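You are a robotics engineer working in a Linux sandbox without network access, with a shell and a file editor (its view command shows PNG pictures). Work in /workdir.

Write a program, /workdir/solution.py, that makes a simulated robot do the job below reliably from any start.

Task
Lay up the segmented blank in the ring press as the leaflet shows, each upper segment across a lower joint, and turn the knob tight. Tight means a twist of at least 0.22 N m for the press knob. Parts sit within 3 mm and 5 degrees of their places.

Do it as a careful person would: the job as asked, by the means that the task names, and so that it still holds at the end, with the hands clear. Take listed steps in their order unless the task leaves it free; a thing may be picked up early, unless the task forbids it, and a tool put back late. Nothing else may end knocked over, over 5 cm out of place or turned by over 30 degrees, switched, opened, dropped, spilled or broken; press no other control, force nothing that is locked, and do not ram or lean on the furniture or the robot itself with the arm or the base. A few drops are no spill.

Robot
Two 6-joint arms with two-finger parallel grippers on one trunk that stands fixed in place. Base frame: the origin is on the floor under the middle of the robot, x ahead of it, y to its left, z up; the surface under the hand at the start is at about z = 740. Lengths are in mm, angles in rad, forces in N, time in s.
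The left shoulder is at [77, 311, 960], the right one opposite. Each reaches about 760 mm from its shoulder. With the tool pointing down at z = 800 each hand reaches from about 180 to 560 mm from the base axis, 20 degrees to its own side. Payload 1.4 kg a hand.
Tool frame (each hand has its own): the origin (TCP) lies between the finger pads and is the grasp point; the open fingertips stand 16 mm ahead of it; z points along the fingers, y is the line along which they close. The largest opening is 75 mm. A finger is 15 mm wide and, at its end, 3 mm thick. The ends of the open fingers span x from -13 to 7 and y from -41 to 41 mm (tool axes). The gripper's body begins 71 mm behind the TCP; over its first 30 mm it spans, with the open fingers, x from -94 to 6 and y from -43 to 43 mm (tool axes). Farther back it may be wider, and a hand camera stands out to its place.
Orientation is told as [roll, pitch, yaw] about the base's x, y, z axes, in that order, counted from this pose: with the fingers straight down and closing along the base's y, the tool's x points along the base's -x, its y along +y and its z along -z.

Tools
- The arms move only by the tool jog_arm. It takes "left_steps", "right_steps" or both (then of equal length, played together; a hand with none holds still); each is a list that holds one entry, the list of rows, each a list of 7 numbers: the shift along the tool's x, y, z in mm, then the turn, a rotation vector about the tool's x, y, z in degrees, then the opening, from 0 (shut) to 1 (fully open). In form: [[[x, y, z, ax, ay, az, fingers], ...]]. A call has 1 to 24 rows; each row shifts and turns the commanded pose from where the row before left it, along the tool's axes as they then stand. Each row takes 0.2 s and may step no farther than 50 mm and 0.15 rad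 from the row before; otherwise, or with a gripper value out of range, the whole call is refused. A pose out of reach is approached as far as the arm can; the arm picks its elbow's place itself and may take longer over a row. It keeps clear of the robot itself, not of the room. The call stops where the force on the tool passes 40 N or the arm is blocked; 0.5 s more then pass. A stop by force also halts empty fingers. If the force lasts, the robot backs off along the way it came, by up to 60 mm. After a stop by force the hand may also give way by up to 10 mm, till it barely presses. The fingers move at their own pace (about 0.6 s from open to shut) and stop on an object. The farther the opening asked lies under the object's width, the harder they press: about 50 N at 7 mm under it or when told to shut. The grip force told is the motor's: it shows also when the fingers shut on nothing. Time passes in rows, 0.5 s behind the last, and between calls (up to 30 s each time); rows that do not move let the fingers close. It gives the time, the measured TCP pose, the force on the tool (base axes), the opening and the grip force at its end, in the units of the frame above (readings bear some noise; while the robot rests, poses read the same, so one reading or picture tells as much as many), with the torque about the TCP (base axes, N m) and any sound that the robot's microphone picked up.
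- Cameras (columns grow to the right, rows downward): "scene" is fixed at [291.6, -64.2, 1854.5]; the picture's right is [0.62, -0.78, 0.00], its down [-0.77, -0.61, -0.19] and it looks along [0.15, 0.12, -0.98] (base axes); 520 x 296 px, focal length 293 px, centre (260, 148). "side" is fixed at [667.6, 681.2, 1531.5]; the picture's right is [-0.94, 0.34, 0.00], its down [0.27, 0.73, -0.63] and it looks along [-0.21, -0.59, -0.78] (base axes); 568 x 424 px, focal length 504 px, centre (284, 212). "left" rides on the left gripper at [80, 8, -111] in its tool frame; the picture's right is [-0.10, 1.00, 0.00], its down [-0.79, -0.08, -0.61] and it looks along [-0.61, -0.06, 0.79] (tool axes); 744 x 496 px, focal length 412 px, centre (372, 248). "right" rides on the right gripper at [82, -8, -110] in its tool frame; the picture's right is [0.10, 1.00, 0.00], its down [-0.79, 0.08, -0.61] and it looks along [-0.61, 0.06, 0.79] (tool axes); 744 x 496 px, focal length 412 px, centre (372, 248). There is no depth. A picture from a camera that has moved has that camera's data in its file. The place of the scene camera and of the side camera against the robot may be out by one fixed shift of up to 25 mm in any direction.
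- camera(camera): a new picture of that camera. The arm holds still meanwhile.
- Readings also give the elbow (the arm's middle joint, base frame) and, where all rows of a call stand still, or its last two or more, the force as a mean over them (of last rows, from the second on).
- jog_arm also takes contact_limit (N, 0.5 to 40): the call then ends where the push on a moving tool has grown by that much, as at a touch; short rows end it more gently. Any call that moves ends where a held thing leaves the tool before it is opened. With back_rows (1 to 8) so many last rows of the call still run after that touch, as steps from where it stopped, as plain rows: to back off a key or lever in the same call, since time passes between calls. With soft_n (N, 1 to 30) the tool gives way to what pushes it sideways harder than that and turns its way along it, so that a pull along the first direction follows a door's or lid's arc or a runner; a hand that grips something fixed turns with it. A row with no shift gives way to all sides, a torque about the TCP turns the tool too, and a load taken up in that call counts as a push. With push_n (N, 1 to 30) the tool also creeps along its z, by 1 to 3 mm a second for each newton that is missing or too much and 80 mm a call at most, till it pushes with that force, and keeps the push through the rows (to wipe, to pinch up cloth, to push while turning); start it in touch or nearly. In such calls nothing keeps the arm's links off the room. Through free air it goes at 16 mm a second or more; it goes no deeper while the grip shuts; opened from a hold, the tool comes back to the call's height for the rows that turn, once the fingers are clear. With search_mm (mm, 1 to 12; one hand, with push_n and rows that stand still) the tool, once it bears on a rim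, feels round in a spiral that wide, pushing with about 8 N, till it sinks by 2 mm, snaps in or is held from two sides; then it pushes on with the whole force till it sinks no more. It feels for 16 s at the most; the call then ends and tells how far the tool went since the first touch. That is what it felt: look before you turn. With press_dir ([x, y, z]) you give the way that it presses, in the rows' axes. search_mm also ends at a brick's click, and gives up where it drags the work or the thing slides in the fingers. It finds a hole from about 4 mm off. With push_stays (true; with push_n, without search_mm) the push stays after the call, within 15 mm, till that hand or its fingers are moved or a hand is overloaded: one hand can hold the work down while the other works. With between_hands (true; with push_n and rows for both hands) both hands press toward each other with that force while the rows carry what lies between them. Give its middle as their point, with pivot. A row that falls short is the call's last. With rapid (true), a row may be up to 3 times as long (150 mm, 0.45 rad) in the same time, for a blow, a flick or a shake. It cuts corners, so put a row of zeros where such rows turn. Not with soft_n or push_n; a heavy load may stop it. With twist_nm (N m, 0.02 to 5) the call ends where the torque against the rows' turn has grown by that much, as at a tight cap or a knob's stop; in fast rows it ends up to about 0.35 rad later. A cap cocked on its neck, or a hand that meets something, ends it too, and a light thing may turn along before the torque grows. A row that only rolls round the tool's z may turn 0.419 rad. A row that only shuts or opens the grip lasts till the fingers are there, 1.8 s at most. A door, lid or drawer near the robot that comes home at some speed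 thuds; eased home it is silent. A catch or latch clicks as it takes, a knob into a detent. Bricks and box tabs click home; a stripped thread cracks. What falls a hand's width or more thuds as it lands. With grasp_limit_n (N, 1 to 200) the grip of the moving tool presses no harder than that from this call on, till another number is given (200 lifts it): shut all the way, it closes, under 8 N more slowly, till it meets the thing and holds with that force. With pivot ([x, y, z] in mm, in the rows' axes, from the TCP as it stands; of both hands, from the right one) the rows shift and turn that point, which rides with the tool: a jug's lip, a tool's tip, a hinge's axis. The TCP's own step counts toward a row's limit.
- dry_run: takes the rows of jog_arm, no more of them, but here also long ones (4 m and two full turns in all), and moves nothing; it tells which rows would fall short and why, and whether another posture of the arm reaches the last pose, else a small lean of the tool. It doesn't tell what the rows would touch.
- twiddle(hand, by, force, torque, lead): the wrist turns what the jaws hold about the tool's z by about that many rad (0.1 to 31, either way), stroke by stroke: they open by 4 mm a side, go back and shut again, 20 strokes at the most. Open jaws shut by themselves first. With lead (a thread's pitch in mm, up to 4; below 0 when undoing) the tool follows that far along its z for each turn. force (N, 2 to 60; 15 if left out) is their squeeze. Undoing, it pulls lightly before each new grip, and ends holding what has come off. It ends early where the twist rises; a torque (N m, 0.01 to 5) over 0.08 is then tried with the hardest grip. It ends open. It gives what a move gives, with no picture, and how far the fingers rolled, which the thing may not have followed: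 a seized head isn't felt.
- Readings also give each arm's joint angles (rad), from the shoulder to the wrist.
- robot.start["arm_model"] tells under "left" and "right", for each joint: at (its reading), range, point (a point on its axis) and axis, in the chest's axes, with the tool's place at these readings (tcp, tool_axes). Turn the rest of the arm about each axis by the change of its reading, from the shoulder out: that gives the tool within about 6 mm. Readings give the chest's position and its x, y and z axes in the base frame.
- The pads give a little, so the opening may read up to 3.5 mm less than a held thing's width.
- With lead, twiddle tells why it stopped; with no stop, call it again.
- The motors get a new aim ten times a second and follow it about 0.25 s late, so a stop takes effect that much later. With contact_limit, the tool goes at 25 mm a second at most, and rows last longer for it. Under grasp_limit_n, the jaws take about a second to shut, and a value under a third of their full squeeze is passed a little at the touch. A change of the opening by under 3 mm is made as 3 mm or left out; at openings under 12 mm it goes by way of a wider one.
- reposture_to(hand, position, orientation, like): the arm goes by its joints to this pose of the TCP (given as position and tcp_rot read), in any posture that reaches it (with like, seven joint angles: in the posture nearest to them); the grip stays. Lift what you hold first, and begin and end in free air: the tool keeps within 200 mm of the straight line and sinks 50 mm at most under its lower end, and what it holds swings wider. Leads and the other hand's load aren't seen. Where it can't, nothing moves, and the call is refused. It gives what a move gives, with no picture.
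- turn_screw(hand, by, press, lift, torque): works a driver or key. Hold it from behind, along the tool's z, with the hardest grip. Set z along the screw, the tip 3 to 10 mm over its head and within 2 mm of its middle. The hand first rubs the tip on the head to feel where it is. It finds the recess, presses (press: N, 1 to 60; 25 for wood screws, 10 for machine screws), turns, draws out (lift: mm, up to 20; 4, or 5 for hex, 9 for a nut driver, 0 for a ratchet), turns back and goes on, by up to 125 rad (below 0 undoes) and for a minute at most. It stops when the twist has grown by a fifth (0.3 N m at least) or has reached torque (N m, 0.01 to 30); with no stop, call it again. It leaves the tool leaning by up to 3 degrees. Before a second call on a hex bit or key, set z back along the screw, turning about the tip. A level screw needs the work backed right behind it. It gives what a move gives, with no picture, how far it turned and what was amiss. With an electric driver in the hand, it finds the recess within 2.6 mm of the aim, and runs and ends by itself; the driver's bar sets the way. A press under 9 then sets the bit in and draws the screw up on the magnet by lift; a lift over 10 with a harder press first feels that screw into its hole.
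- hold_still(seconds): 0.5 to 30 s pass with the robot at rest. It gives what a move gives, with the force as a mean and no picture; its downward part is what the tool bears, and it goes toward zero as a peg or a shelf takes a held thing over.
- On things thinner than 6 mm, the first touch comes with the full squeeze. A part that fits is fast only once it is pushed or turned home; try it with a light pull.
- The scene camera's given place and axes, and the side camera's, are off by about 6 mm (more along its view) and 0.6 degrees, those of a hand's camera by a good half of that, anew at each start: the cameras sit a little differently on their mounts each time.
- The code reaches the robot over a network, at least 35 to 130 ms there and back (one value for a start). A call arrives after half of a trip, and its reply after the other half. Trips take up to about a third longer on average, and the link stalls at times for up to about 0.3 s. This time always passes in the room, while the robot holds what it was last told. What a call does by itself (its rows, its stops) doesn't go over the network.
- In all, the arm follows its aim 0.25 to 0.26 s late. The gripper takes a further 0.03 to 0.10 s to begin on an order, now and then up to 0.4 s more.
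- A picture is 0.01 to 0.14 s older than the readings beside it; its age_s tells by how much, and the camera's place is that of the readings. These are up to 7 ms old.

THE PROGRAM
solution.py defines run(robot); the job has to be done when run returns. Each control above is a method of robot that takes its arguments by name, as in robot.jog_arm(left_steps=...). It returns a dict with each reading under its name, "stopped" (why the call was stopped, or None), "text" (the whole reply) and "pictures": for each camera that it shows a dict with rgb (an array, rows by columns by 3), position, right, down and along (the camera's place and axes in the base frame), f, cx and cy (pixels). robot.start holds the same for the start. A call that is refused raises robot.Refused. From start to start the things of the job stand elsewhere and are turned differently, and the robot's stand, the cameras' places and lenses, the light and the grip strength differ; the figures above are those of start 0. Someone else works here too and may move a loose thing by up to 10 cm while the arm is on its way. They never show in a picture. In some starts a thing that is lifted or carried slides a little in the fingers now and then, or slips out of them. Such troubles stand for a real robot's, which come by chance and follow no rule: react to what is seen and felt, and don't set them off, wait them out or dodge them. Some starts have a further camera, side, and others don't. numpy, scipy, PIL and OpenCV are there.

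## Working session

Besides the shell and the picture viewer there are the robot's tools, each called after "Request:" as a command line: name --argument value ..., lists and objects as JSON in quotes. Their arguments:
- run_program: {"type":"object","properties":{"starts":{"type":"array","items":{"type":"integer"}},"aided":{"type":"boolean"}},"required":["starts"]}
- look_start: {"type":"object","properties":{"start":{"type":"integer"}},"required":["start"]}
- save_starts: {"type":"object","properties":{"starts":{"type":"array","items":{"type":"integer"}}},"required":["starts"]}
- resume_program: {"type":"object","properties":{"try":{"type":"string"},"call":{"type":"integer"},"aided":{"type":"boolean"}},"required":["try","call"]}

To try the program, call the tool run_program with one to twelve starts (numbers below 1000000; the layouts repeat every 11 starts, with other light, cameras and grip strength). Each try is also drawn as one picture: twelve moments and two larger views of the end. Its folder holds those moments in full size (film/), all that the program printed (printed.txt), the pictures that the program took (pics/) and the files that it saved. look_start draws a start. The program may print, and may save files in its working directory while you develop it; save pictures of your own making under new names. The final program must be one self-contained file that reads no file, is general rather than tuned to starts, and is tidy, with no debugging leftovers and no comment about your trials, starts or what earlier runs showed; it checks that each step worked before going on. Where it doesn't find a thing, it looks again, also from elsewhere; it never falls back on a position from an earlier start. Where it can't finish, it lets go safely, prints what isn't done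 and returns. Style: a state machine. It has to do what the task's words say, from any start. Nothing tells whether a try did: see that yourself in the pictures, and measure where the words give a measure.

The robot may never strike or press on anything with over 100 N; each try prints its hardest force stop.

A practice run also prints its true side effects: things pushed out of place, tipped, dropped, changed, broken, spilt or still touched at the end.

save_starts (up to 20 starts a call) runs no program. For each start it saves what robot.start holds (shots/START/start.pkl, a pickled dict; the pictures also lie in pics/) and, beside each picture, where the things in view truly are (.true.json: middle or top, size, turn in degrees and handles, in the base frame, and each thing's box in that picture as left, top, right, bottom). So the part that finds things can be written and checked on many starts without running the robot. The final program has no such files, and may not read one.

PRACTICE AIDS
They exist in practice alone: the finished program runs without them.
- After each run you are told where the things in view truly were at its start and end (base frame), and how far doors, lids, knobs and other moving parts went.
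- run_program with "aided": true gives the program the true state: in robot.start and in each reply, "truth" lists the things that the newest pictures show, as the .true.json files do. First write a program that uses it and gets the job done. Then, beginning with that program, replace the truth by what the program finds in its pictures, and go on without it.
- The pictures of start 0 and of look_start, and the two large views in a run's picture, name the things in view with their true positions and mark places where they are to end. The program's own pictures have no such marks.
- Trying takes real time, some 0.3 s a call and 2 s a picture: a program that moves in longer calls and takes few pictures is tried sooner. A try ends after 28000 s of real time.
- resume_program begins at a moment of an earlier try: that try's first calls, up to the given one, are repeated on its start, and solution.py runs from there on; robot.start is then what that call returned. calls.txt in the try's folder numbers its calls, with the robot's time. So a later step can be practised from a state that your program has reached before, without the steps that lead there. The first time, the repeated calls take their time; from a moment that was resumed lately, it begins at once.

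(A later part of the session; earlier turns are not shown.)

Request:
run_program --starts '[100,101,102,103,104,105,106,107,108,109,110,118]'

```text
start 100: the program ran to its end; ended at 1599 s after 911 calls; force stops 0; side effects: none; picture: runs/048_start100/film.png
truly, at the start (base frame, mm): ring press middle [570.0, -40.0, 796.0], turned -89.0 degrees; walnut segment middle [455.0, 92.0, 760.0], turned -78.0 degrees; walnut segment middle [346.0, -60.0, 751.0], turned 62.0 degrees; walnut segment middle [345.0, 334.0, 751.0], turned 164.0 degrees; walnut segment middle [446.0, 357.0, 760.0], turned -75.0 degrees; walnut segment middle [363.0, -195.0, 751.0], turned 63.0 degrees; walnut segment middle [427.0, 14.0, 760.0], turned -18.0 degrees; walnut segment middle [466.0, -446.0, 759.0], turned -134.0 degrees; walnut segment middle [441.0, -307.0, 760.0], turned 132.0 degrees; maple segment middle [700.0, 68.0, 760.0], turned 175.0 degrees; maple segment middle [586.0, 164.0, 760.0], turned -131.0 degrees; maple segment middle [541.0, 320.0, 760.0], turned 79.0 degrees; maple segment middle [703.0, 237.0, 760.0], turned -80.0 degrees; padauk segment middle [702.0, -13.0, 760.0], turned -71.0 degrees; padauk segment middle [574.0, -185.0, 760.0], turned -1.0 degrees; padauk segment middle [530.0, -280.0, 760.0], turned -89.0 degrees
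truly, at the end (base frame, mm): ring press middle [495.0, -38.0, 796.0], turned -90.0 degrees; walnut segment middle [495.0, 15.0, 772.0], turned 1.0 degrees; walnut segment middle [458.0, -74.0, 772.0], turned 136.0 degrees; walnut segment middle [443.0, -37.0, 772.0], turned 90.0 degrees; walnut segment middle [531.0, 0.0, 772.0], turned -44.0 degrees; walnut segment middle [459.0, 0.0, 772.0], turned 46.0 degrees; walnut segment middle [494.0, -89.0, 772.0], turned -179.0 degrees; walnut segment middle [532.0, -74.0, 772.0], turned -135.0 degrees; walnut segment middle [547.0, -36.0, 772.0], turned -89.0 degrees; maple segment middle [541.0, -16.0, 794.0], turned -67.0 degrees; maple segment middle [446.0, -58.0, 794.0], turned 114.0 degrees; maple segment middle [474.0, 11.0, 793.0], turned 23.0 degrees; maple segment middle [514.0, -85.0, 794.0], turned -156.0 degrees; padauk segment middle [543.0, -56.0, 794.0], turned -111.0 degrees; padauk segment middle [514.0, 13.0, 794.0], turned -23.0 degrees; padauk segment middle [473.0, -86.0, 794.0], turned 159.0 degrees
[102 220s] TROUBLE the padauk segment does not lie as it seemed to
[105 227s] TROUBLE the padauk segment does not lie as it seemed to

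start 101: the program ran to its end; ended at 1583 s after 978 calls; force stops 0; side effects: none; picture: runs/048_start101/film.png
truly, at the start (base frame, mm): ring press middle [573.0, 146.0, 796.0], turned -90.0 degrees; walnut segment middle [366.0, 194.0, 751.0], turned 132.0 degrees; walnut segment middle [439.0, 91.0, 760.0], turned -58.0 degrees; walnut segment middle [418.0, 531.0, 760.0], turned -115.0 degrees; walnut segment middle [321.0, 398.0, 751.0], turned 90.0 degrees; walnut segment middle [495.0, 20.0, 760.0], turned -157.0 degrees; walnut segment middle [308.0, 68.0, 751.0], turned 148.0 degrees; walnut segment middle [461.0, -153.0, 760.0], turned 56.0 degrees; walnut segment middle [445.0, -301.0, 751.0], turned 171.0 degrees; maple segment middle [703.0, 241.0, 760.0], turned 140.0 degrees; maple segment middle [615.0, 291.0, 760.0], turned -116.0 degrees; maple segment middle [589.0, 551.0, 759.0], turned 93.0 degrees; maple segment middle [533.0, 323.0, 760.0], turned 82.0 degrees; padauk segment middle [707.0, 53.0, 760.0], turned -1.0 degrees; padauk segment middle [593.0, -27.0, 760.0], turned 141.0 degrees; padauk segment middle [528.0, -94.0, 760.0], turned -90.0 degrees
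truly, at the end (base frame, mm): ring press middle [489.0, 99.0, 796.0], turned -90.0 degrees; walnut segment middle [452.0, 63.0, 772.0], turned 135.0 degrees; walnut segment middle [525.0, 135.0, 772.0], turned -45.0 degrees; walnut segment middle [437.0, 100.0, 772.0], turned 89.0 degrees; walnut segment middle [541.0, 99.0, 772.0], turned -90.0 degrees; walnut segment middle [489.0, 151.0, 772.0], turned 0.0 degrees; walnut segment middle [525.0, 62.0, 772.0], turned -135.0 degrees; walnut segment middle [452.0, 136.0, 772.0], turned 45.0 degrees; maple segment middle [507.0, 50.0, 794.0], turned -159.0 degrees; maple segment middle [440.0, 79.0, 794.0], turned 111.0 degrees; maple segment middle [536.0, 118.0, 793.0], turned -66.0 degrees; maple segment middle [470.0, 148.0, 794.0], turned 23.0 degrees; padauk segment middle [509.0, 148.0, 794.0], turned -22.0 degrees; padauk segment middle [439.0, 119.0, 794.0], turned 67.0 degrees; padauk segment middle [536.0, 78.0, 794.0], turned -113.0 degrees; padauk segment middle [467.0, 50.0, 794.0], turned 157.0 degrees
[836 1285s] TROUBLE the knob is not in the hand as it should be

start 102: the program ran to its end; ended at 1960 s after 1191 calls; force stops 0; side effects: none; picture: runs/048_start102/film.png
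truly, at the start (base frame, mm): ring press middle [570.0, 150.0, 796.0], turned -90.0 degrees; walnut segment middle [395.0, 295.0, 755.0], turned 126.0 degrees; walnut segment middle [433.0, 218.0, 760.0], turned -33.0 degrees; walnut segment middle [307.0, 490.0, 751.0], turned 171.0 degrees; walnut segment middle [366.0, 379.0, 751.0], turned 154.0 degrees; walnut segment middle [433.0, 56.0, 760.0], turned -41.0 degrees; walnut segment middle [358.0, 38.0, 751.0], turned -94.0 degrees; walnut segment middle [463.0, -176.0, 760.0], turned -80.0 degrees; walnut segment middle [444.0, -257.0, 758.0], turned -65.0 degrees; maple segment middle [664.0, 275.0, 760.0], turned 159.0 degrees; maple segment middle [566.0, 319.0, 760.0], turned 162.0 degrees; maple segment middle [614.0, 520.0, 760.0], turned 108.0 degrees; maple segment middle [614.0, 398.0, 760.0], turned -74.0 degrees; padauk segment middle [711.0, 153.0, 760.0], turned 89.0 degrees; padauk segment middle [707.0, 50.0, 760.0], turned -175.0 degrees; padauk segment middle [535.0, -168.0, 760.0], turned 68.0 degrees
truly, at the end (base frame, mm): ring press middle [496.0, 107.0, 796.0], turned -85.0 degrees; walnut segment middle [502.0, 56.0, 772.0], turned -175.0 degrees; walnut segment middle [548.0, 112.0, 772.0], turned -84.0 degrees; walnut segment middle [445.0, 104.0, 772.0], turned 96.0 degrees; walnut segment middle [463.0, 67.0, 772.0], turned 141.0 degrees; walnut segment middle [536.0, 74.0, 772.0], turned -130.0 degrees; walnut segment middle [530.0, 147.0, 772.0], turned -39.0 degrees; walnut segment middle [492.0, 159.0, 772.0], turned 5.0 degrees; maple segment middle [618.0, 98.0, 763.0], turned -101.0 degrees; maple segment middle [450.0, 81.0, 794.0], turned 118.0 degrees; maple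 segment middle [472.0, 153.0, 794.0], turned 29.0 degrees; maple segment middle [543.0, 131.0, 794.0], turned -63.0 degrees; padauk segment middle [547.0, 91.0, 794.0], turned -109.0 degrees; padauk segment middle [485.0, 56.0, 794.0], turned 165.0 degrees; padauk segment middle [447.0, 121.0, 794.0], turned 73.0 degrees; padauk segment middle [512.0, 160.0, 794.0], turned 165.0 degrees
[326 586s] TROUBLE the walnut segment is not where it was
[686 1122s] TROUBLE something is in the way of the padauk segment
[713 1176s] TROUBLE something is in the way of the padauk segment
[738 1216s] TROUBLE something is in the way of the padauk segment
[764 1266s] TROUBLE something is in the way of the padauk segment
[792 1314s] TROUBLE something is in the way of the padauk segment

start 103: the program ran to its end; ended at 1579 s after 977 calls; force stops 0; side effects: none; picture: runs/048_start103/film.png
truly, at the start (base frame, mm): ring press middle [567.0, 110.0, 796.0], turned -90.0 degrees; walnut segment middle [453.0, 208.0, 760.0], turned -90.0 degrees; walnut segment middle [418.0, 133.0, 760.0], turned -96.0 degrees; walnut segment middle [455.0, 474.0, 760.0], turned -168.0 degrees; walnut segment middle [403.0, 371.0, 756.0], turned 92.0 degrees; walnut segment middle [418.0, 30.0, 760.0], turned 177.0 degrees; walnut segment middle [289.0, 78.0, 751.0], turned 56.0 degrees; walnut segment middle [487.0, -138.0, 760.0], turned -85.0 degrees; walnut segment middle [496.0, -285.0, 760.0], turned -171.0 degrees; maple segment middle [699.0, 129.0, 760.0], turned 73.0 degrees; maple segment middle [579.0, 284.0, 760.0], turned -141.0 degrees; maple segment middle [555.0, 367.0, 760.0], turned 148.0 degrees; maple segment middle [565.0, 436.0, 760.0],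 turned 124.0 degrees; padauk segment middle [661.0, -46.0, 760.0], turned -90.0 degrees; padauk segment middle [703.0, -9.0, 760.0], turned -91.0 degrees; padauk segment middle [532.0, -31.0, 760.0], turned -156.0 degrees
truly, at the end (base frame, mm): ring press middle [507.0, 82.0, 796.0], turned -91.0 degrees; walnut segment middle [559.0, 80.0, 772.0], turned -91.0 degrees; walnut segment middle [509.0, 134.0, 772.0], turned -1.0 degrees; walnut segment middle [455.0, 83.0, 772.0], turned 89.0 degrees; walnut segment middle [543.0, 44.0, 772.0], turned -136.0 degrees; walnut segment middle [471.0, 119.0, 772.0], turned 44.0 degrees; walnut segment middle [470.0, 45.0, 772.0], turned 134.0 degrees; walnut segment middle [545.0, 117.0, 772.0], turned -46.0 degrees; walnut segment middle [506.0, 30.0, 772.0], turned 179.0 degrees; maple segment middle [489.0, 130.0, 794.0], turned 22.0 degrees; maple segment middle [457.0, 63.0, 794.0], turned 112.0 degrees; maple segment middle [556.0, 100.0, 794.0], turned -69.0 degrees; maple segment middle [528.0, 32.0, 793.0], turned -159.0 degrees; padauk segment middle [555.0, 60.0, 794.0], turned -114.0 degrees; padauk segment middle [529.0, 129.0, 794.0], turned -24.0 degrees; padauk segment middle [460.0, 102.0, 794.0], turned 66.0 degrees
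[834 1273s] TROUBLE the knob is not in the hand as it should be

start 104: the program ran to its end; ended at 1555 s after 939 calls; force stops 0; side effects: none; picture: runs/048_start104/film.png
truly, at the start (base frame, mm): ring press middle [570.0, -50.0, 796.0], turned -90.0 degrees; walnut segment middle [510.0, 86.0, 760.0], turned -76.0 degrees; walnut segment middle [300.0, -7.0, 751.0], turned 5.0 degrees; walnut segment middle [482.0, 358.0, 758.0], turned -122.0 degrees; walnut segment middle [312.0, 232.0, 751.0], turned -9.0 degrees; walnut segment middle [360.0, -97.0, 751.0], turned -65.0 degrees; walnut segment middle [284.0, -115.0, 751.0], turned -78.0 degrees; walnut segment middle [445.0, -434.0, 760.0], turned 11.0 degrees; walnut segment middle [302.0, -426.0, 751.0], turned 102.0 degrees; maple segment middle [660.0, -195.0, 760.0], turned -157.0 degrees; maple segment middle [627.0, 168.0, 760.0], turned 9.0 degrees; maple segment middle [536.0, 207.0, 760.0], turned -122.0 degrees; maple segment middle [544.0, 285.0, 760.0], turned -151.0 degrees; padauk segment middle [693.0, 24.0, 760.0], turned -100.0 degrees; padauk segment middle [707.0, -121.0, 760.0], turned -180.0 degrees; padauk segment middle [531.0, -301.0, 760.0], turned 21.0 degrees
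truly, at the end (base frame, mm): ring press middle [509.0, -47.0, 796.0], turned -92.0 degrees; walnut segment middle [547.0, -11.0, 772.0], turned -47.0 degrees; walnut segment middle [507.0, -99.0, 772.0], turned 178.0 degrees; walnut segment middle [457.0, -44.0, 772.0], turned 88.0 degrees; walnut segment middle [545.0, -84.0, 772.0], turned -136.0 degrees; walnut segment middle [561.0, -48.0, 772.0], turned -92.0 degrees; walnut segment middle [511.0, 5.0, 772.0], turned -2.0 degrees; walnut segment middle [474.0, -8.0, 772.0], turned 43.0 degrees; walnut segment middle [470.0, -81.0, 772.0], turned 133.0 degrees; maple segment middle [527.0, -95.0, 794.0], turned -160.0 degrees; maple segment middle [491.0, 2.0, 794.0], turned 21.0 degrees; maple segment middle [460.0, -65.0, 794.0], turned 111.0 degrees; maple segment middle [558.0, -28.0, 793.0], turned -69.0 degrees; padauk segment middle [557.0, -69.0, 794.0], turned -115.0 degrees; padauk segment middle [487.0, -95.0, 794.0], turned 156.0 degrees; padauk segment middle [461.0, -25.0, 794.0], turned 65.0 degrees
[217 383s] TROUBLE the walnut segment is not where it was

start 105: the program ran to its end; ended at 1485 s after 883 calls; force stops 0; side effects: none; picture: runs/048_start105/film.png
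truly, at the start (base frame, mm): ring press middle [570.0, 50.0, 796.0], turned -90.0 degrees; walnut segment middle [432.0, -53.0, 760.0], turned 119.0 degrees; walnut segment middle [455.0, 205.0, 760.0], turned -90.0 degrees; walnut segment middle [369.0, 340.0, 751.0], turned 147.0 degrees; walnut segment middle [403.0, 448.0, 757.0], turned 128.0 degrees; walnut segment middle [428.0, 130.0, 760.0], turned -31.0 degrees; walnut segment middle [357.0, 35.0, 751.0], turned -109.0 degrees; walnut segment middle [434.0, -214.0, 760.0], turned 118.0 degrees; walnut segment middle [493.0, -369.0, 755.0], turned 21.0 degrees; maple segment middle [714.0, 235.0, 760.0], turned -118.0 degrees; maple segment middle [620.0, 257.0, 760.0], turned 149.0 degrees; maple segment middle [544.0, 280.0, 760.0], turned -27.0 degrees; maple segment middle [579.0, 347.0, 760.0], turned -97.0 degrees; padauk segment middle [671.0, -130.0, 760.0], turned 88.0 degrees; padauk segment middle [706.0, 47.0, 760.0], turned 164.0 degrees; padauk segment middle [527.0, -153.0, 760.0], turned -101.0 degrees
truly, at the end (base frame, mm): ring press middle [499.0, 58.0, 796.0], turned -91.0 degrees; walnut segment middle [500.0, 110.0, 772.0], turned -1.0 degrees; walnut segment middle [537.0, 94.0, 772.0], turned -46.0 degrees; walnut segment middle [447.0, 60.0, 772.0], turned 89.0 degrees; walnut segment middle [464.0, 96.0, 772.0], turned 44.0 degrees; walnut segment middle [499.0, 6.0, 772.0], turned 179.0 degrees; walnut segment middle [551.0, 57.0, 772.0], turned -91.0 degrees; walnut segment middle [535.0, 21.0, 772.0], turned -136.0 degrees; walnut segment middle [462.0, 22.0, 772.0], turned 134.0 degrees; maple segment middle [547.0, 77.0, 794.0], turned -69.0 degrees; maple segment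 middle [450.0, 39.0, 794.0], turned 112.0 degrees; maple segment middle [480.0, 106.0, 794.0], turned 22.0 degrees; maple segment middle [518.0, 9.0, 793.0], turned -159.0 degrees; padauk segment middle [520.0, 106.0, 794.0], turned -23.0 degrees; padauk segment middle [451.0, 79.0, 794.0], turned 66.0 degrees; padauk segment middle [547.0, 37.0, 794.0], turned -114.0 degrees
[654 1051s] TROUBLE the padauk segment is not where it was

start 106: the program ran to its end; ended at 1402 s after 822 calls; force stops 0; side effects: none; picture: runs/048_start106/film.png
truly, at the start (base frame, mm): ring press middle [570.0, -50.0, 796.0], turned -90.0 degrees; walnut segment middle [305.0, -24.0, 751.0], turned -35.0 degrees; walnut segment middle [402.0, -44.0, 757.0], turned 29.0 degrees; walnut segment middle [480.0, 348.0, 760.0], turned -2.0 degrees; walnut segment middle [325.0, 202.0, 751.0], turned -1.0 degrees; walnut segment middle [480.0, -198.0, 760.0], turned -79.0 degrees; walnut segment middle [415.0, -191.0, 760.0], turned -146.0 degrees; walnut segment middle [360.0, -296.0, 751.0], turned 40.0 degrees; walnut segment middle [405.0, -446.0, 758.0], turned 162.0 degrees; maple segment middle [664.0, 148.0, 760.0], turned 126.0 degrees; maple segment middle [702.0, 46.0, 760.0], turned -49.0 degrees; maple segment middle [562.0, 356.0, 759.0], turned -76.0 degrees; maple segment middle [700.0, 218.0, 760.0], turned -174.0 degrees; padauk segment middle [711.0, -155.0, 760.0], turned -133.0 degrees; padauk segment middle [604.0, -251.0, 760.0], turned 150.0 degrees; padauk segment middle [536.0, -188.0, 760.0], turned -72.0 degrees
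truly, at the end (base frame, mm): ring press middle [497.0, -53.0, 796.0], turned -96.0 degrees; walnut segment middle [492.0, -105.0, 772.0], turned 174.0 degrees; walnut segment middle [457.0, -86.0, 772.0], turned 129.0 degrees; walnut segment middle [538.0, -21.0, 772.0], turned -51.0 degrees; walnut segment middle [446.0, -48.0, 772.0], turned 84.0 degrees; walnut segment middle [465.0, -12.0, 772.0], turned 39.0 degrees; walnut segment middle [549.0, -59.0, 772.0], turned -96.0 degrees; walnut segment middle [504.0, -2.0, 772.0], turned -6.0 degrees; walnut segment middle [530.0, -94.0, 772.0], turned -141.0 degrees; maple segment middle [511.0, -103.0, 794.0], turned -164.0 degrees; maple segment middle [547.0, -40.0, 794.0], turned -73.0 degrees; maple segment middle [483.0, -5.0, 793.0], turned 15.0 degrees; maple segment middle [448.0, -68.0, 794.0], turned 106.0 degrees; padauk segment middle [523.0, -9.0, 794.0], turned -28.0 degrees; padauk segment middle [544.0, -79.0, 794.0], turned -118.0 degrees; padauk segment middle [471.0, -100.0, 794.0], turned 151.0 degrees

start 107: the program ran to its end; ended at 1765 s after 991 calls; force stops 0; side effects: none; picture: runs/048_start107/film.png
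truly, at the start (base frame, mm): ring press middle [570.0, -50.0, 796.0], turned -90.0 degrees; walnut segment middle [434.0, -9.0, 760.0], turned -101.0 degrees; walnut segment middle [339.0, 91.0, 751.0], turned 126.0 degrees; walnut segment middle [348.0, 303.0, 751.0], turned 25.0 degrees; walnut segment middle [459.0, 374.0, 754.0], turned -4.0 degrees; walnut segment middle [525.0, -205.0, 760.0], turned -90.0 degrees; walnut segment middle [393.0, -122.0, 751.0], turned 110.0 degrees; walnut segment middle [294.0, -342.0, 751.0], turned 107.0 degrees; walnut segment middle [464.0, -441.0, 760.0], turned 102.0 degrees; maple segment middle [698.0, 91.0, 760.0], turned -76.0 degrees; maple segment middle [578.0, 111.0, 760.0], turned 39.0 degrees; maple segment middle [557.0, 204.0, 760.0], turned -18.0 degrees; maple segment middle [621.0, 323.0, 760.0], turned 140.0 degrees; padauk segment middle [740.0, -106.0, 754.0], turned -91.0 degrees; padauk segment middle [689.0, -217.0, 760.0], turned 80.0 degrees; padauk segment middle [525.0, -290.0, 760.0], turned -90.0 degrees
truly, at the end (base frame, mm): ring press middle [482.0, -53.0, 796.0], turned -95.0 degrees; walnut segment middle [449.0, -13.0, 772.0], turned 40.0 degrees; walnut segment middle [487.0, -1.0, 772.0], turned -5.0 degrees; walnut segment middle [522.0, -20.0, 772.0], turned -50.0 degrees; walnut segment middle [442.0, -86.0, 772.0], turned -50.0 degrees; walnut segment middle [516.0, -93.0, 772.0], turned -140.0 degrees; walnut segment middle [431.0, -48.0, 772.0], turned 85.0 degrees; walnut segment middle [477.0, -105.0, 772.0], turned 175.0 degrees; walnut segment middle [534.0, -57.0, 772.0], turned -95.0 degrees; maple segment middle [496.0, -102.0, 794.0], turned -163.0 degrees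; maple segment middle [531.0, -36.0, 794.0], turned -73.0 degrees; maple segment middle [466.0, -3.0, 794.0], turned 18.0 degrees; maple segment middle [431.0, -68.0, 793.0], turned 107.0 degrees; padauk segment middle [528.0, -76.0, 794.0], turned -118.0 degrees; padauk segment middle [505.0, -5.0, 794.0], turned -27.0 degrees; padauk segment middle [456.0, -99.0, 794.0], turned 152.0 degrees
[271 574s] TROUBLE the padauk segment is not where it was
[301 635s] TROUBLE the walnut segment is not where it was
[408 817s] TROUBLE the walnut segment is not where it was

start 108: the program ran to its end; ended at 1498 s after 872 calls; force stops 0; side effects: none; picture: runs/048_start108/film.png
truly, at the start (base frame, mm): ring press middle [570.0, 0.0, 796.0], turned -90.0 degrees; walnut segment middle [424.0, 23.0, 760.0], turned 30.0 degrees; walnut segment middle [424.0, 101.0, 760.0], turned 113.0 degrees; walnut segment middle [391.0, 375.0, 755.0], turned -131.0 degrees; walnut segment middle [416.0, 270.0, 760.0], turned -69.0 degrees; walnut segment middle [358.0, -58.0, 751.0], turned 113.0 degrees; walnut segment middle [500.0, -140.0, 760.0], turned 123.0 degrees; walnut segment middle [298.0, -251.0, 751.0], turned 106.0 degrees; walnut segment middle [437.0, -253.0, 760.0], turned 170.0 degrees; maple segment middle [667.0, 165.0, 760.0], turned 177.0 degrees; maple segment middle [714.0, 70.0, 760.0], turned 79.0 degrees; maple segment middle [604.0, 395.0, 760.0], turned -32.0 degrees; maple segment middle [530.0, 370.0, 760.0], turned -129.0 degrees; padauk segment middle [693.0, -179.0, 760.0], turned 40.0 degrees; padauk segment middle [608.0, -126.0, 760.0], turned 18.0 degrees; padauk segment middle [525.0, -240.0, 760.0], turned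 -90.0 degrees
truly, at the end (base frame, mm): ring press middle [492.0, 47.0, 796.0], turned -94.0 degrees; walnut segment middle [452.0, 14.0, 772.0], turned 130.0 degrees; walnut segment middle [532.0, 81.0, 772.0], turned -49.0 degrees; walnut segment middle [459.0, 87.0, 772.0], turned 40.0 degrees; walnut segment middle [544.0, 44.0, 772.0], turned -94.0 degrees; walnut segment middle [497.0, 99.0, 772.0], turned -5.0 degrees; walnut segment middle [489.0, -4.0, 772.0], turned 176.0 degrees; walnut segment middle [441.0, 53.0, 772.0], turned 85.0 degrees; walnut segment middle [526.0, 8.0, 772.0], turned -139.0 degrees; maple segment middle [509.0, -2.0, 794.0], turned -162.0 degrees; maple segment middle [543.0, 64.0, 793.0], turned -71.0 degrees; maple segment middle [476.0, 97.0, 794.0], turned 18.0 degrees; maple segment middle [443.0, 31.0, 794.0], turned 108.0 degrees; padauk segment middle [539.0, 24.0, 794.0], turned -116.0 degrees; padauk segment middle [516.0, 93.0, 794.0], turned -26.0 degrees; padauk segment middle [469.0, 1.0, 794.0], turned 154.0 degrees
[287 517s] TROUBLE the walnut segment is not where it was

start 109: the program ran to its end; ended at 1459 s after 899 calls; force stops 0; side effects: none; picture: runs/048_start109/film.png
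truly, at the start (base frame, mm): ring press middle [570.0, 50.0, 796.0], turned -90.0 degrees; walnut segment middle [444.0, 99.0, 760.0], turned 66.0 degrees; walnut segment middle [446.0, -56.0, 760.0], turned -83.0 degrees; walnut segment middle [374.0, 334.0, 751.0], turned 97.0 degrees; walnut segment middle [437.0, 284.0, 760.0], turned 37.0 degrees; walnut segment middle [418.0, 26.0, 760.0], turned 172.0 degrees; walnut segment middle [343.0, -4.0, 751.0], turned -26.0 degrees; walnut segment middle [307.0, -265.0, 751.0], turned 67.0 degrees; walnut segment middle [460.0, -388.0, 751.0], turned 144.0 degrees; maple segment middle [695.0, 89.0, 760.0], turned -84.0 degrees; maple segment middle [667.0, 222.0, 760.0], turned -72.0 degrees; maple segment middle [609.0, 438.0, 760.0], turned 95.0 degrees; maple segment middle [532.0, 184.0, 760.0], turned 7.0 degrees; padauk segment middle [705.0, 14.0, 760.0], turned 140.0 degrees; padauk segment middle [595.0, -105.0, 760.0], turned -90.0 degrees; padauk segment middle [525.0, -190.0, 760.0], turned -90.0 degrees
truly, at the end (base frame, mm): ring press middle [490.0, 69.0, 796.0], turned -98.0 degrees; walnut segment middle [483.0, 17.0, 772.0], turned 172.0 degrees; walnut segment middle [498.0, 120.0, 772.0], turned -8.0 degrees; walnut segment middle [541.0, 61.0, 772.0], turned -98.0 degrees; walnut segment middle [448.0, 38.0, 772.0], turned 126.0 degrees; walnut segment middle [532.0, 99.0, 772.0], turned -53.0 degrees; walnut segment middle [439.0, 76.0, 772.0], turned 82.0 degrees; walnut segment middle [521.0, 27.0, 772.0], turned -143.0 degrees; maple segment middle [439.0, 55.0, 794.0], turned 105.0 degrees; maple segment middle [540.0, 82.0, 794.0], turned -75.0 degrees; maple segment middle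 [501.0, 19.0, 794.0], turned -164.0 degrees; maple segment middle [476.0, 119.0, 794.0], turned 16.0 degrees; padauk segment middle [535.0, 42.0, 794.0], turned -121.0 degrees; padauk segment middle [515.0, 113.0, 794.0], turned -31.0 degrees; padauk segment middle [462.0, 23.0, 794.0], turned 150.0 degrees; padauk segment middle [444.0, 94.0, 794.0], turned 59.0 degrees
[698 1085s] TROUBLE the right arm stopped: stopped in row 7 (right hand): the held thing left the tool; the commanded pose is now the measured one
[698 1085s] LOST plate

start 110: the program ran to its end; ended at 1592 s after 938 calls; force stops 0; side effects: none; picture: runs/048_start110/film.png
truly, at the start (base frame, mm): ring press middle [570.0, 0.0, 796.0], turned -90.0 degrees; walnut segment middle [418.0, -29.0, 760.0], turned -120.0 degrees; walnut segment middle [384.0, 94.0, 754.0], turned 68.0 degrees; walnut segment middle [387.0, 320.0, 755.0], turned -19.0 degrees; walnut segment middle [430.0, 248.0, 760.0], turned 124.0 degrees; walnut segment middle [525.0, -155.0, 760.0], turned -90.0 degrees; walnut segment middle [403.0, -148.0, 756.0], turned -67.0 degrees; walnut segment middle [361.0, -276.0, 751.0], turned -70.0 degrees; walnut segment middle [298.0, -349.0, 751.0], turned 155.0 degrees; maple segment middle [716.0, 44.0, 760.0], turned -98.0 degrees; maple segment middle [695.0, 149.0, 760.0], turned -34.0 degrees; maple segment middle [525.0, 395.0, 760.0], turned -92.0 degrees; maple segment middle [631.0, 367.0, 760.0], turned 140.0 degrees; padauk segment middle [569.0, 141.0, 760.0], turned -138.0 degrees; padauk segment middle [706.0, -80.0, 760.0], turned 172.0 degrees; padauk segment middle [525.0, -240.0, 760.0], turned -90.0 degrees
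truly, at the end (base frame, mm): ring press middle [492.0, 20.0, 796.0], turned -103.0 degrees; walnut segment middle [480.0, -31.0, 772.0], turned 167.0 degrees; walnut segment middle [441.0, 31.0, 772.0], turned -103.0 degrees; walnut segment middle [536.0, 48.0, 772.0], turned -58.0 degrees; walnut segment middle [463.0, 64.0, 772.0], turned 32.0 degrees; walnut segment middle [519.0, -24.0, 772.0], turned -147.0 degrees; walnut segment middle [542.0, 9.0, 772.0], turned -103.0 degrees; walnut segment middle [502.0, 71.0, 772.0], turned -13.0 degrees; walnut segment middle [447.0, -8.0, 772.0], turned 122.0 degrees; maple segment middle [482.0, 71.0, 794.0], turned 10.0 degrees; maple segment middle [543.0, 27.0, 794.0], turned -79.0 degrees; maple segment middle [439.0, 11.0, 793.0], turned 100.0 degrees; maple segment middle [499.0, -32.0, 794.0], turned -171.0 degrees; padauk segment middle [533.0, -12.0, 794.0], turned -126.0 degrees; padauk segment middle [460.0, -22.0, 794.0], turned 145.0 degrees; padauk segment middle [448.0, 49.0, 794.0], turned 55.0 degrees

start 118: the program ran to its end; ended at 2307 s after 1281 calls; force stops 0; side effects: none; picture: runs/048_start118/film.png
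truly, at the start (base frame, mm): ring press middle [570.0, -50.0, 796.0], turned -90.0 degrees; walnut segment middle [434.0, -9.0, 760.0], turned -101.0 degrees; walnut segment middle [339.0, 91.0, 751.0], turned 126.0 degrees; walnut segment middle [348.0, 303.0, 751.0], turned 25.0 degrees; walnut segment middle [459.0, 374.0, 754.0], turned -4.0 degrees; walnut segment middle [525.0, -205.0, 760.0], turned -90.0 degrees; walnut segment middle [393.0, -122.0, 751.0], turned 110.0 degrees; walnut segment middle [294.0, -342.0, 751.0], turned 107.0 degrees; walnut segment middle [464.0, -441.0, 760.0], turned 102.0 degrees; maple segment middle [698.0, 91.0, 760.0], turned -76.0 degrees; maple segment middle [578.0, 111.0, 760.0], turned 39.0 degrees; maple segment middle [557.0, 204.0, 760.0], turned -18.0 degrees; maple segment middle [621.0, 323.0, 760.0], turned 140.0 degrees; padauk segment middle [740.0, -106.0, 754.0], turned -91.0 degrees; padauk segment middle [689.0, -217.0, 760.0], turned 80.0 degrees; padauk segment middle [525.0, -290.0, 760.0], turned -90.0 degrees
truly, at the end (base frame, mm): ring press middle [494.0, -71.0, 796.0], turned -90.0 degrees; walnut segment middle [494.0, -123.0, 772.0], turned -180.0 degrees; walnut segment middle [494.0, -19.0, 772.0], turned 0.0 degrees; walnut segment middle [442.0, -70.0, 772.0], turned -90.0 degrees; walnut segment middle [457.0, -34.0, 772.0], turned 45.0 degrees; walnut segment middle [457.0, -107.0, 772.0], turned 135.0 degrees; walnut segment middle [531.0, -107.0, 772.0], turned -135.0 degrees; walnut segment middle [546.0, -70.0, 772.0], turned -90.0 degrees; maple segment middle [513.0, -118.0, 794.0], turned -158.0 degrees; maple segment middle [543.0, -49.0, 794.0], turned -66.0 degrees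; maple segment middle [472.0, -21.0, 794.0], turned 23.0 degrees; maple segment middle [445.0, -89.0, 793.0], turned 112.0 degrees; padauk segment middle [514.0, -22.0, 794.0], turned -23.0 degrees; padauk segment middle [542.0, -90.0, 794.0], turned -113.0 degrees; padauk segment middle [473.0, -117.0, 794.0], turned 157.0 degrees; padauk segment middle [444.0, -50.0, 794.0], turned 67.0 degrees
[124 247s] TROUBLE the right arm stopped: stopped in row 5 (right hand): the held thing left the tool; the commanded pose is now the measured one
[124 247s] LOST plate
```

```bash
cd /workdir; for s in 100 101 102 103 104 105 106 107 108 109 110 118; do echo "== $s"; cat runs/048_start$s/printed.txt | tail -4 | cut -c1-200; grep -E "TIGHT|again" runs/048_start$s/log.txt | cut -c1-100; done; cat tmp/end044.txt | head -3; cat tmp/tol.py
```

```text
== 100
[102 220s] TROUBLE the padauk segment does not lie as it seemed to
[105 227s] TROUBLE the padauk segment does not lie as it seemed to
[102 220s] state think_again
[105 227s] state think_again
[906 1584s] again 0.53 37.10
[909 1593s] TIGHT 2035.58
== 101
[836 1285s] TROUBLE the knob is not in the hand as it should be
[844 1297s] state look_again
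[973 1569s] again 0.36 36.80
[976 1576s] TIGHT 2023.67
== 102
[713 1176s] TROUBLE something is in the way of the padauk segment
[738 1216s] TROUBLE something is in the way of the padauk segment
[764 1266s] TROUBLE something is in the way of the padauk segment
[792 1314s] TROUBLE something is in the way of the padauk segment
[327 589s] state look_again
[694 1136s] state look_again
[721 1187s] state look_again
[746 1227s] state look_again
[773 1280s] state look_again
[800 1325s] state look_again
[1186 1946s] again 1.19 37.50
[1189 1953s] TIGHT 2027.60
== 103
[834 1273s] TROUBLE the knob is not in the hand as it should be
[842 1284s] state look_again
[972 1564s] again 2.31 37.10
[975 1572s] TIGHT 2007.27
== 104
[217 383s] TROUBLE the walnut segment is not where it was
[218 385s] state look_again
[934 1540s] again 1.85 37.80
[937 1548s] TIGHT 2019.81
== 105
[654 1051s] TROUBLE the padauk segment is not where it was
[654 1051s] state look_again
[878 1470s] again 6.57 36.40
[881 1478s] TIGHT 2018.17
== 106
[817 1388s] again 0.17 37.50
[820 1396s] TIGHT 2035.20
== 107
[271 574s] TROUBLE the padauk segment is not where it was
[301 635s] TROUBLE the walnut segment is not where it was
[408 817s] TROUBLE the walnut segment is not where it was
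[143 284s] state look_again
[206 424s] state look_again
[248 518s] state look_again
[272 576s] state look_again
[302 637s] state look_again
[409 819s] state look_again
[986 1750s] again -0.05 37.40
[989 1758s] TIGHT 2068.22
== 108
[287 517s] TROUBLE the walnut segment is not where it was
[288 520s] state look_again
[859 1470s] again 8.79 36.00
[867 1483s] again 2.50 37.80
[870 1492s] TIGHT 2030.71
== 109
[698 1085s] TROUBLE the right arm stopped: stopped in row 7 (right hand): the held thing left the tool; the commanded pose is now the measured one
[698 1085s] LOST plate
[699 1087s] state look_again
[894 1445s] again -0.03 36.00
[897 1452s] TIGHT 2008.72
== 110
[915 1544s] again 8.07 36.50
[924 1562s] again 16.39 37.90
[933 1577s] again 0.10 36.70
[936 1586s] TIGHT 2045.04
== 118
[124 247s] TROUBLE the right arm stopped: stopped in row 5 (right hand): the held thing left the tool; the commanded pose is now the measured one
[124 247s] LOST plate
[124 247s] state look_again
[156 316s] state look_again
[229 462s] state look_again
[265 539s] state look_again
[297 602s] state look_again
[330 666s] state look_again
[363 730s] state look_again
[397 801s] state look_again
[431 877s] state look_again
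[465 947s] state look_again
[500 1014s] state look_again
[1267 2275s] again 16.94 36.00
[1276 2292s] again -0.01 37.40
[1279 2300s] TIGHT 2051.85
53;494 45 -89;m 511 -3 -159;m 472 93 23;m 541 66 -66;m 444 26 112;p 540 26 -112;p 512 94 -21;p 471 -3 157;p 444 65 67
54;502 70 -89;m 454 49 114;m 549 92 -67;m 522 23 -157;m 479 119 24;p 453 89 69;p 519 119 -21;p 551 51 -113
55;489 19 -100;m 476 69 14;m 539 28 -75;m 436 8 103;m 498 -34 -170;p 516 63 -32;p 532 -13 -124;p 458 -24 148
import numpy as np,sys
def check(name,press,parts):
    """press (x,y,turn); parts: (kind,x,y,turn)"""
    out=[];px,py,pt=press;yaw=pt+90
    for k,x,y,t in parts:
        a=np.degrees(np.arctan2(y-py,x-px))-yaw;base={'w':0,'m':22.5,'p':67.5}[k];step=45 if k=='w' else 90
        s=base+np.round((a-base)/step)*step;u=np.radians(s+yaw);r=np.array([np.cos(u),np.sin(u)]);d=np.array([x-px,y-py])-52*r
        dt=(t-(s+yaw-90)+90)%180-90
        out.append((np.linalg.norm(d),k,s%360,d@r,d@[r[1],-r[0]],dt))
    w=[o for o in out if o[1]=='w'];u=sorted([o for o in out if o[1]!='w'],reverse=True)
    print(name,'lower max %.1f/%.1f'%(max([0]+[o[0] for o in w]),max([0]+[abs(o[5]) for o in w])),'| upper yaw max %.1f mean %.1f out %.1f along %.1f |'%(max(abs(o[5]) for o in u),np.mean([o[5] for o in u]),np.mean([o[3] for o in u]),np.mean([o[4] for o in u])),*['%s%d %.1f(o%.1f a%.1f)'%(o[1],o[2],o[0],o[3],o[4]) for o in u[:3]])
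def parse(txt):
    for line in txt.strip().split('\n'):
        n,*r=line.split(';');P=[float(x) for x in r[0].split()];check(n,P,[(p.split()[0],*map(float,p.split()[1:])) for p in r[1:]])
if __name__=='__main__': parse(open(sys.argv[1]).read())
```

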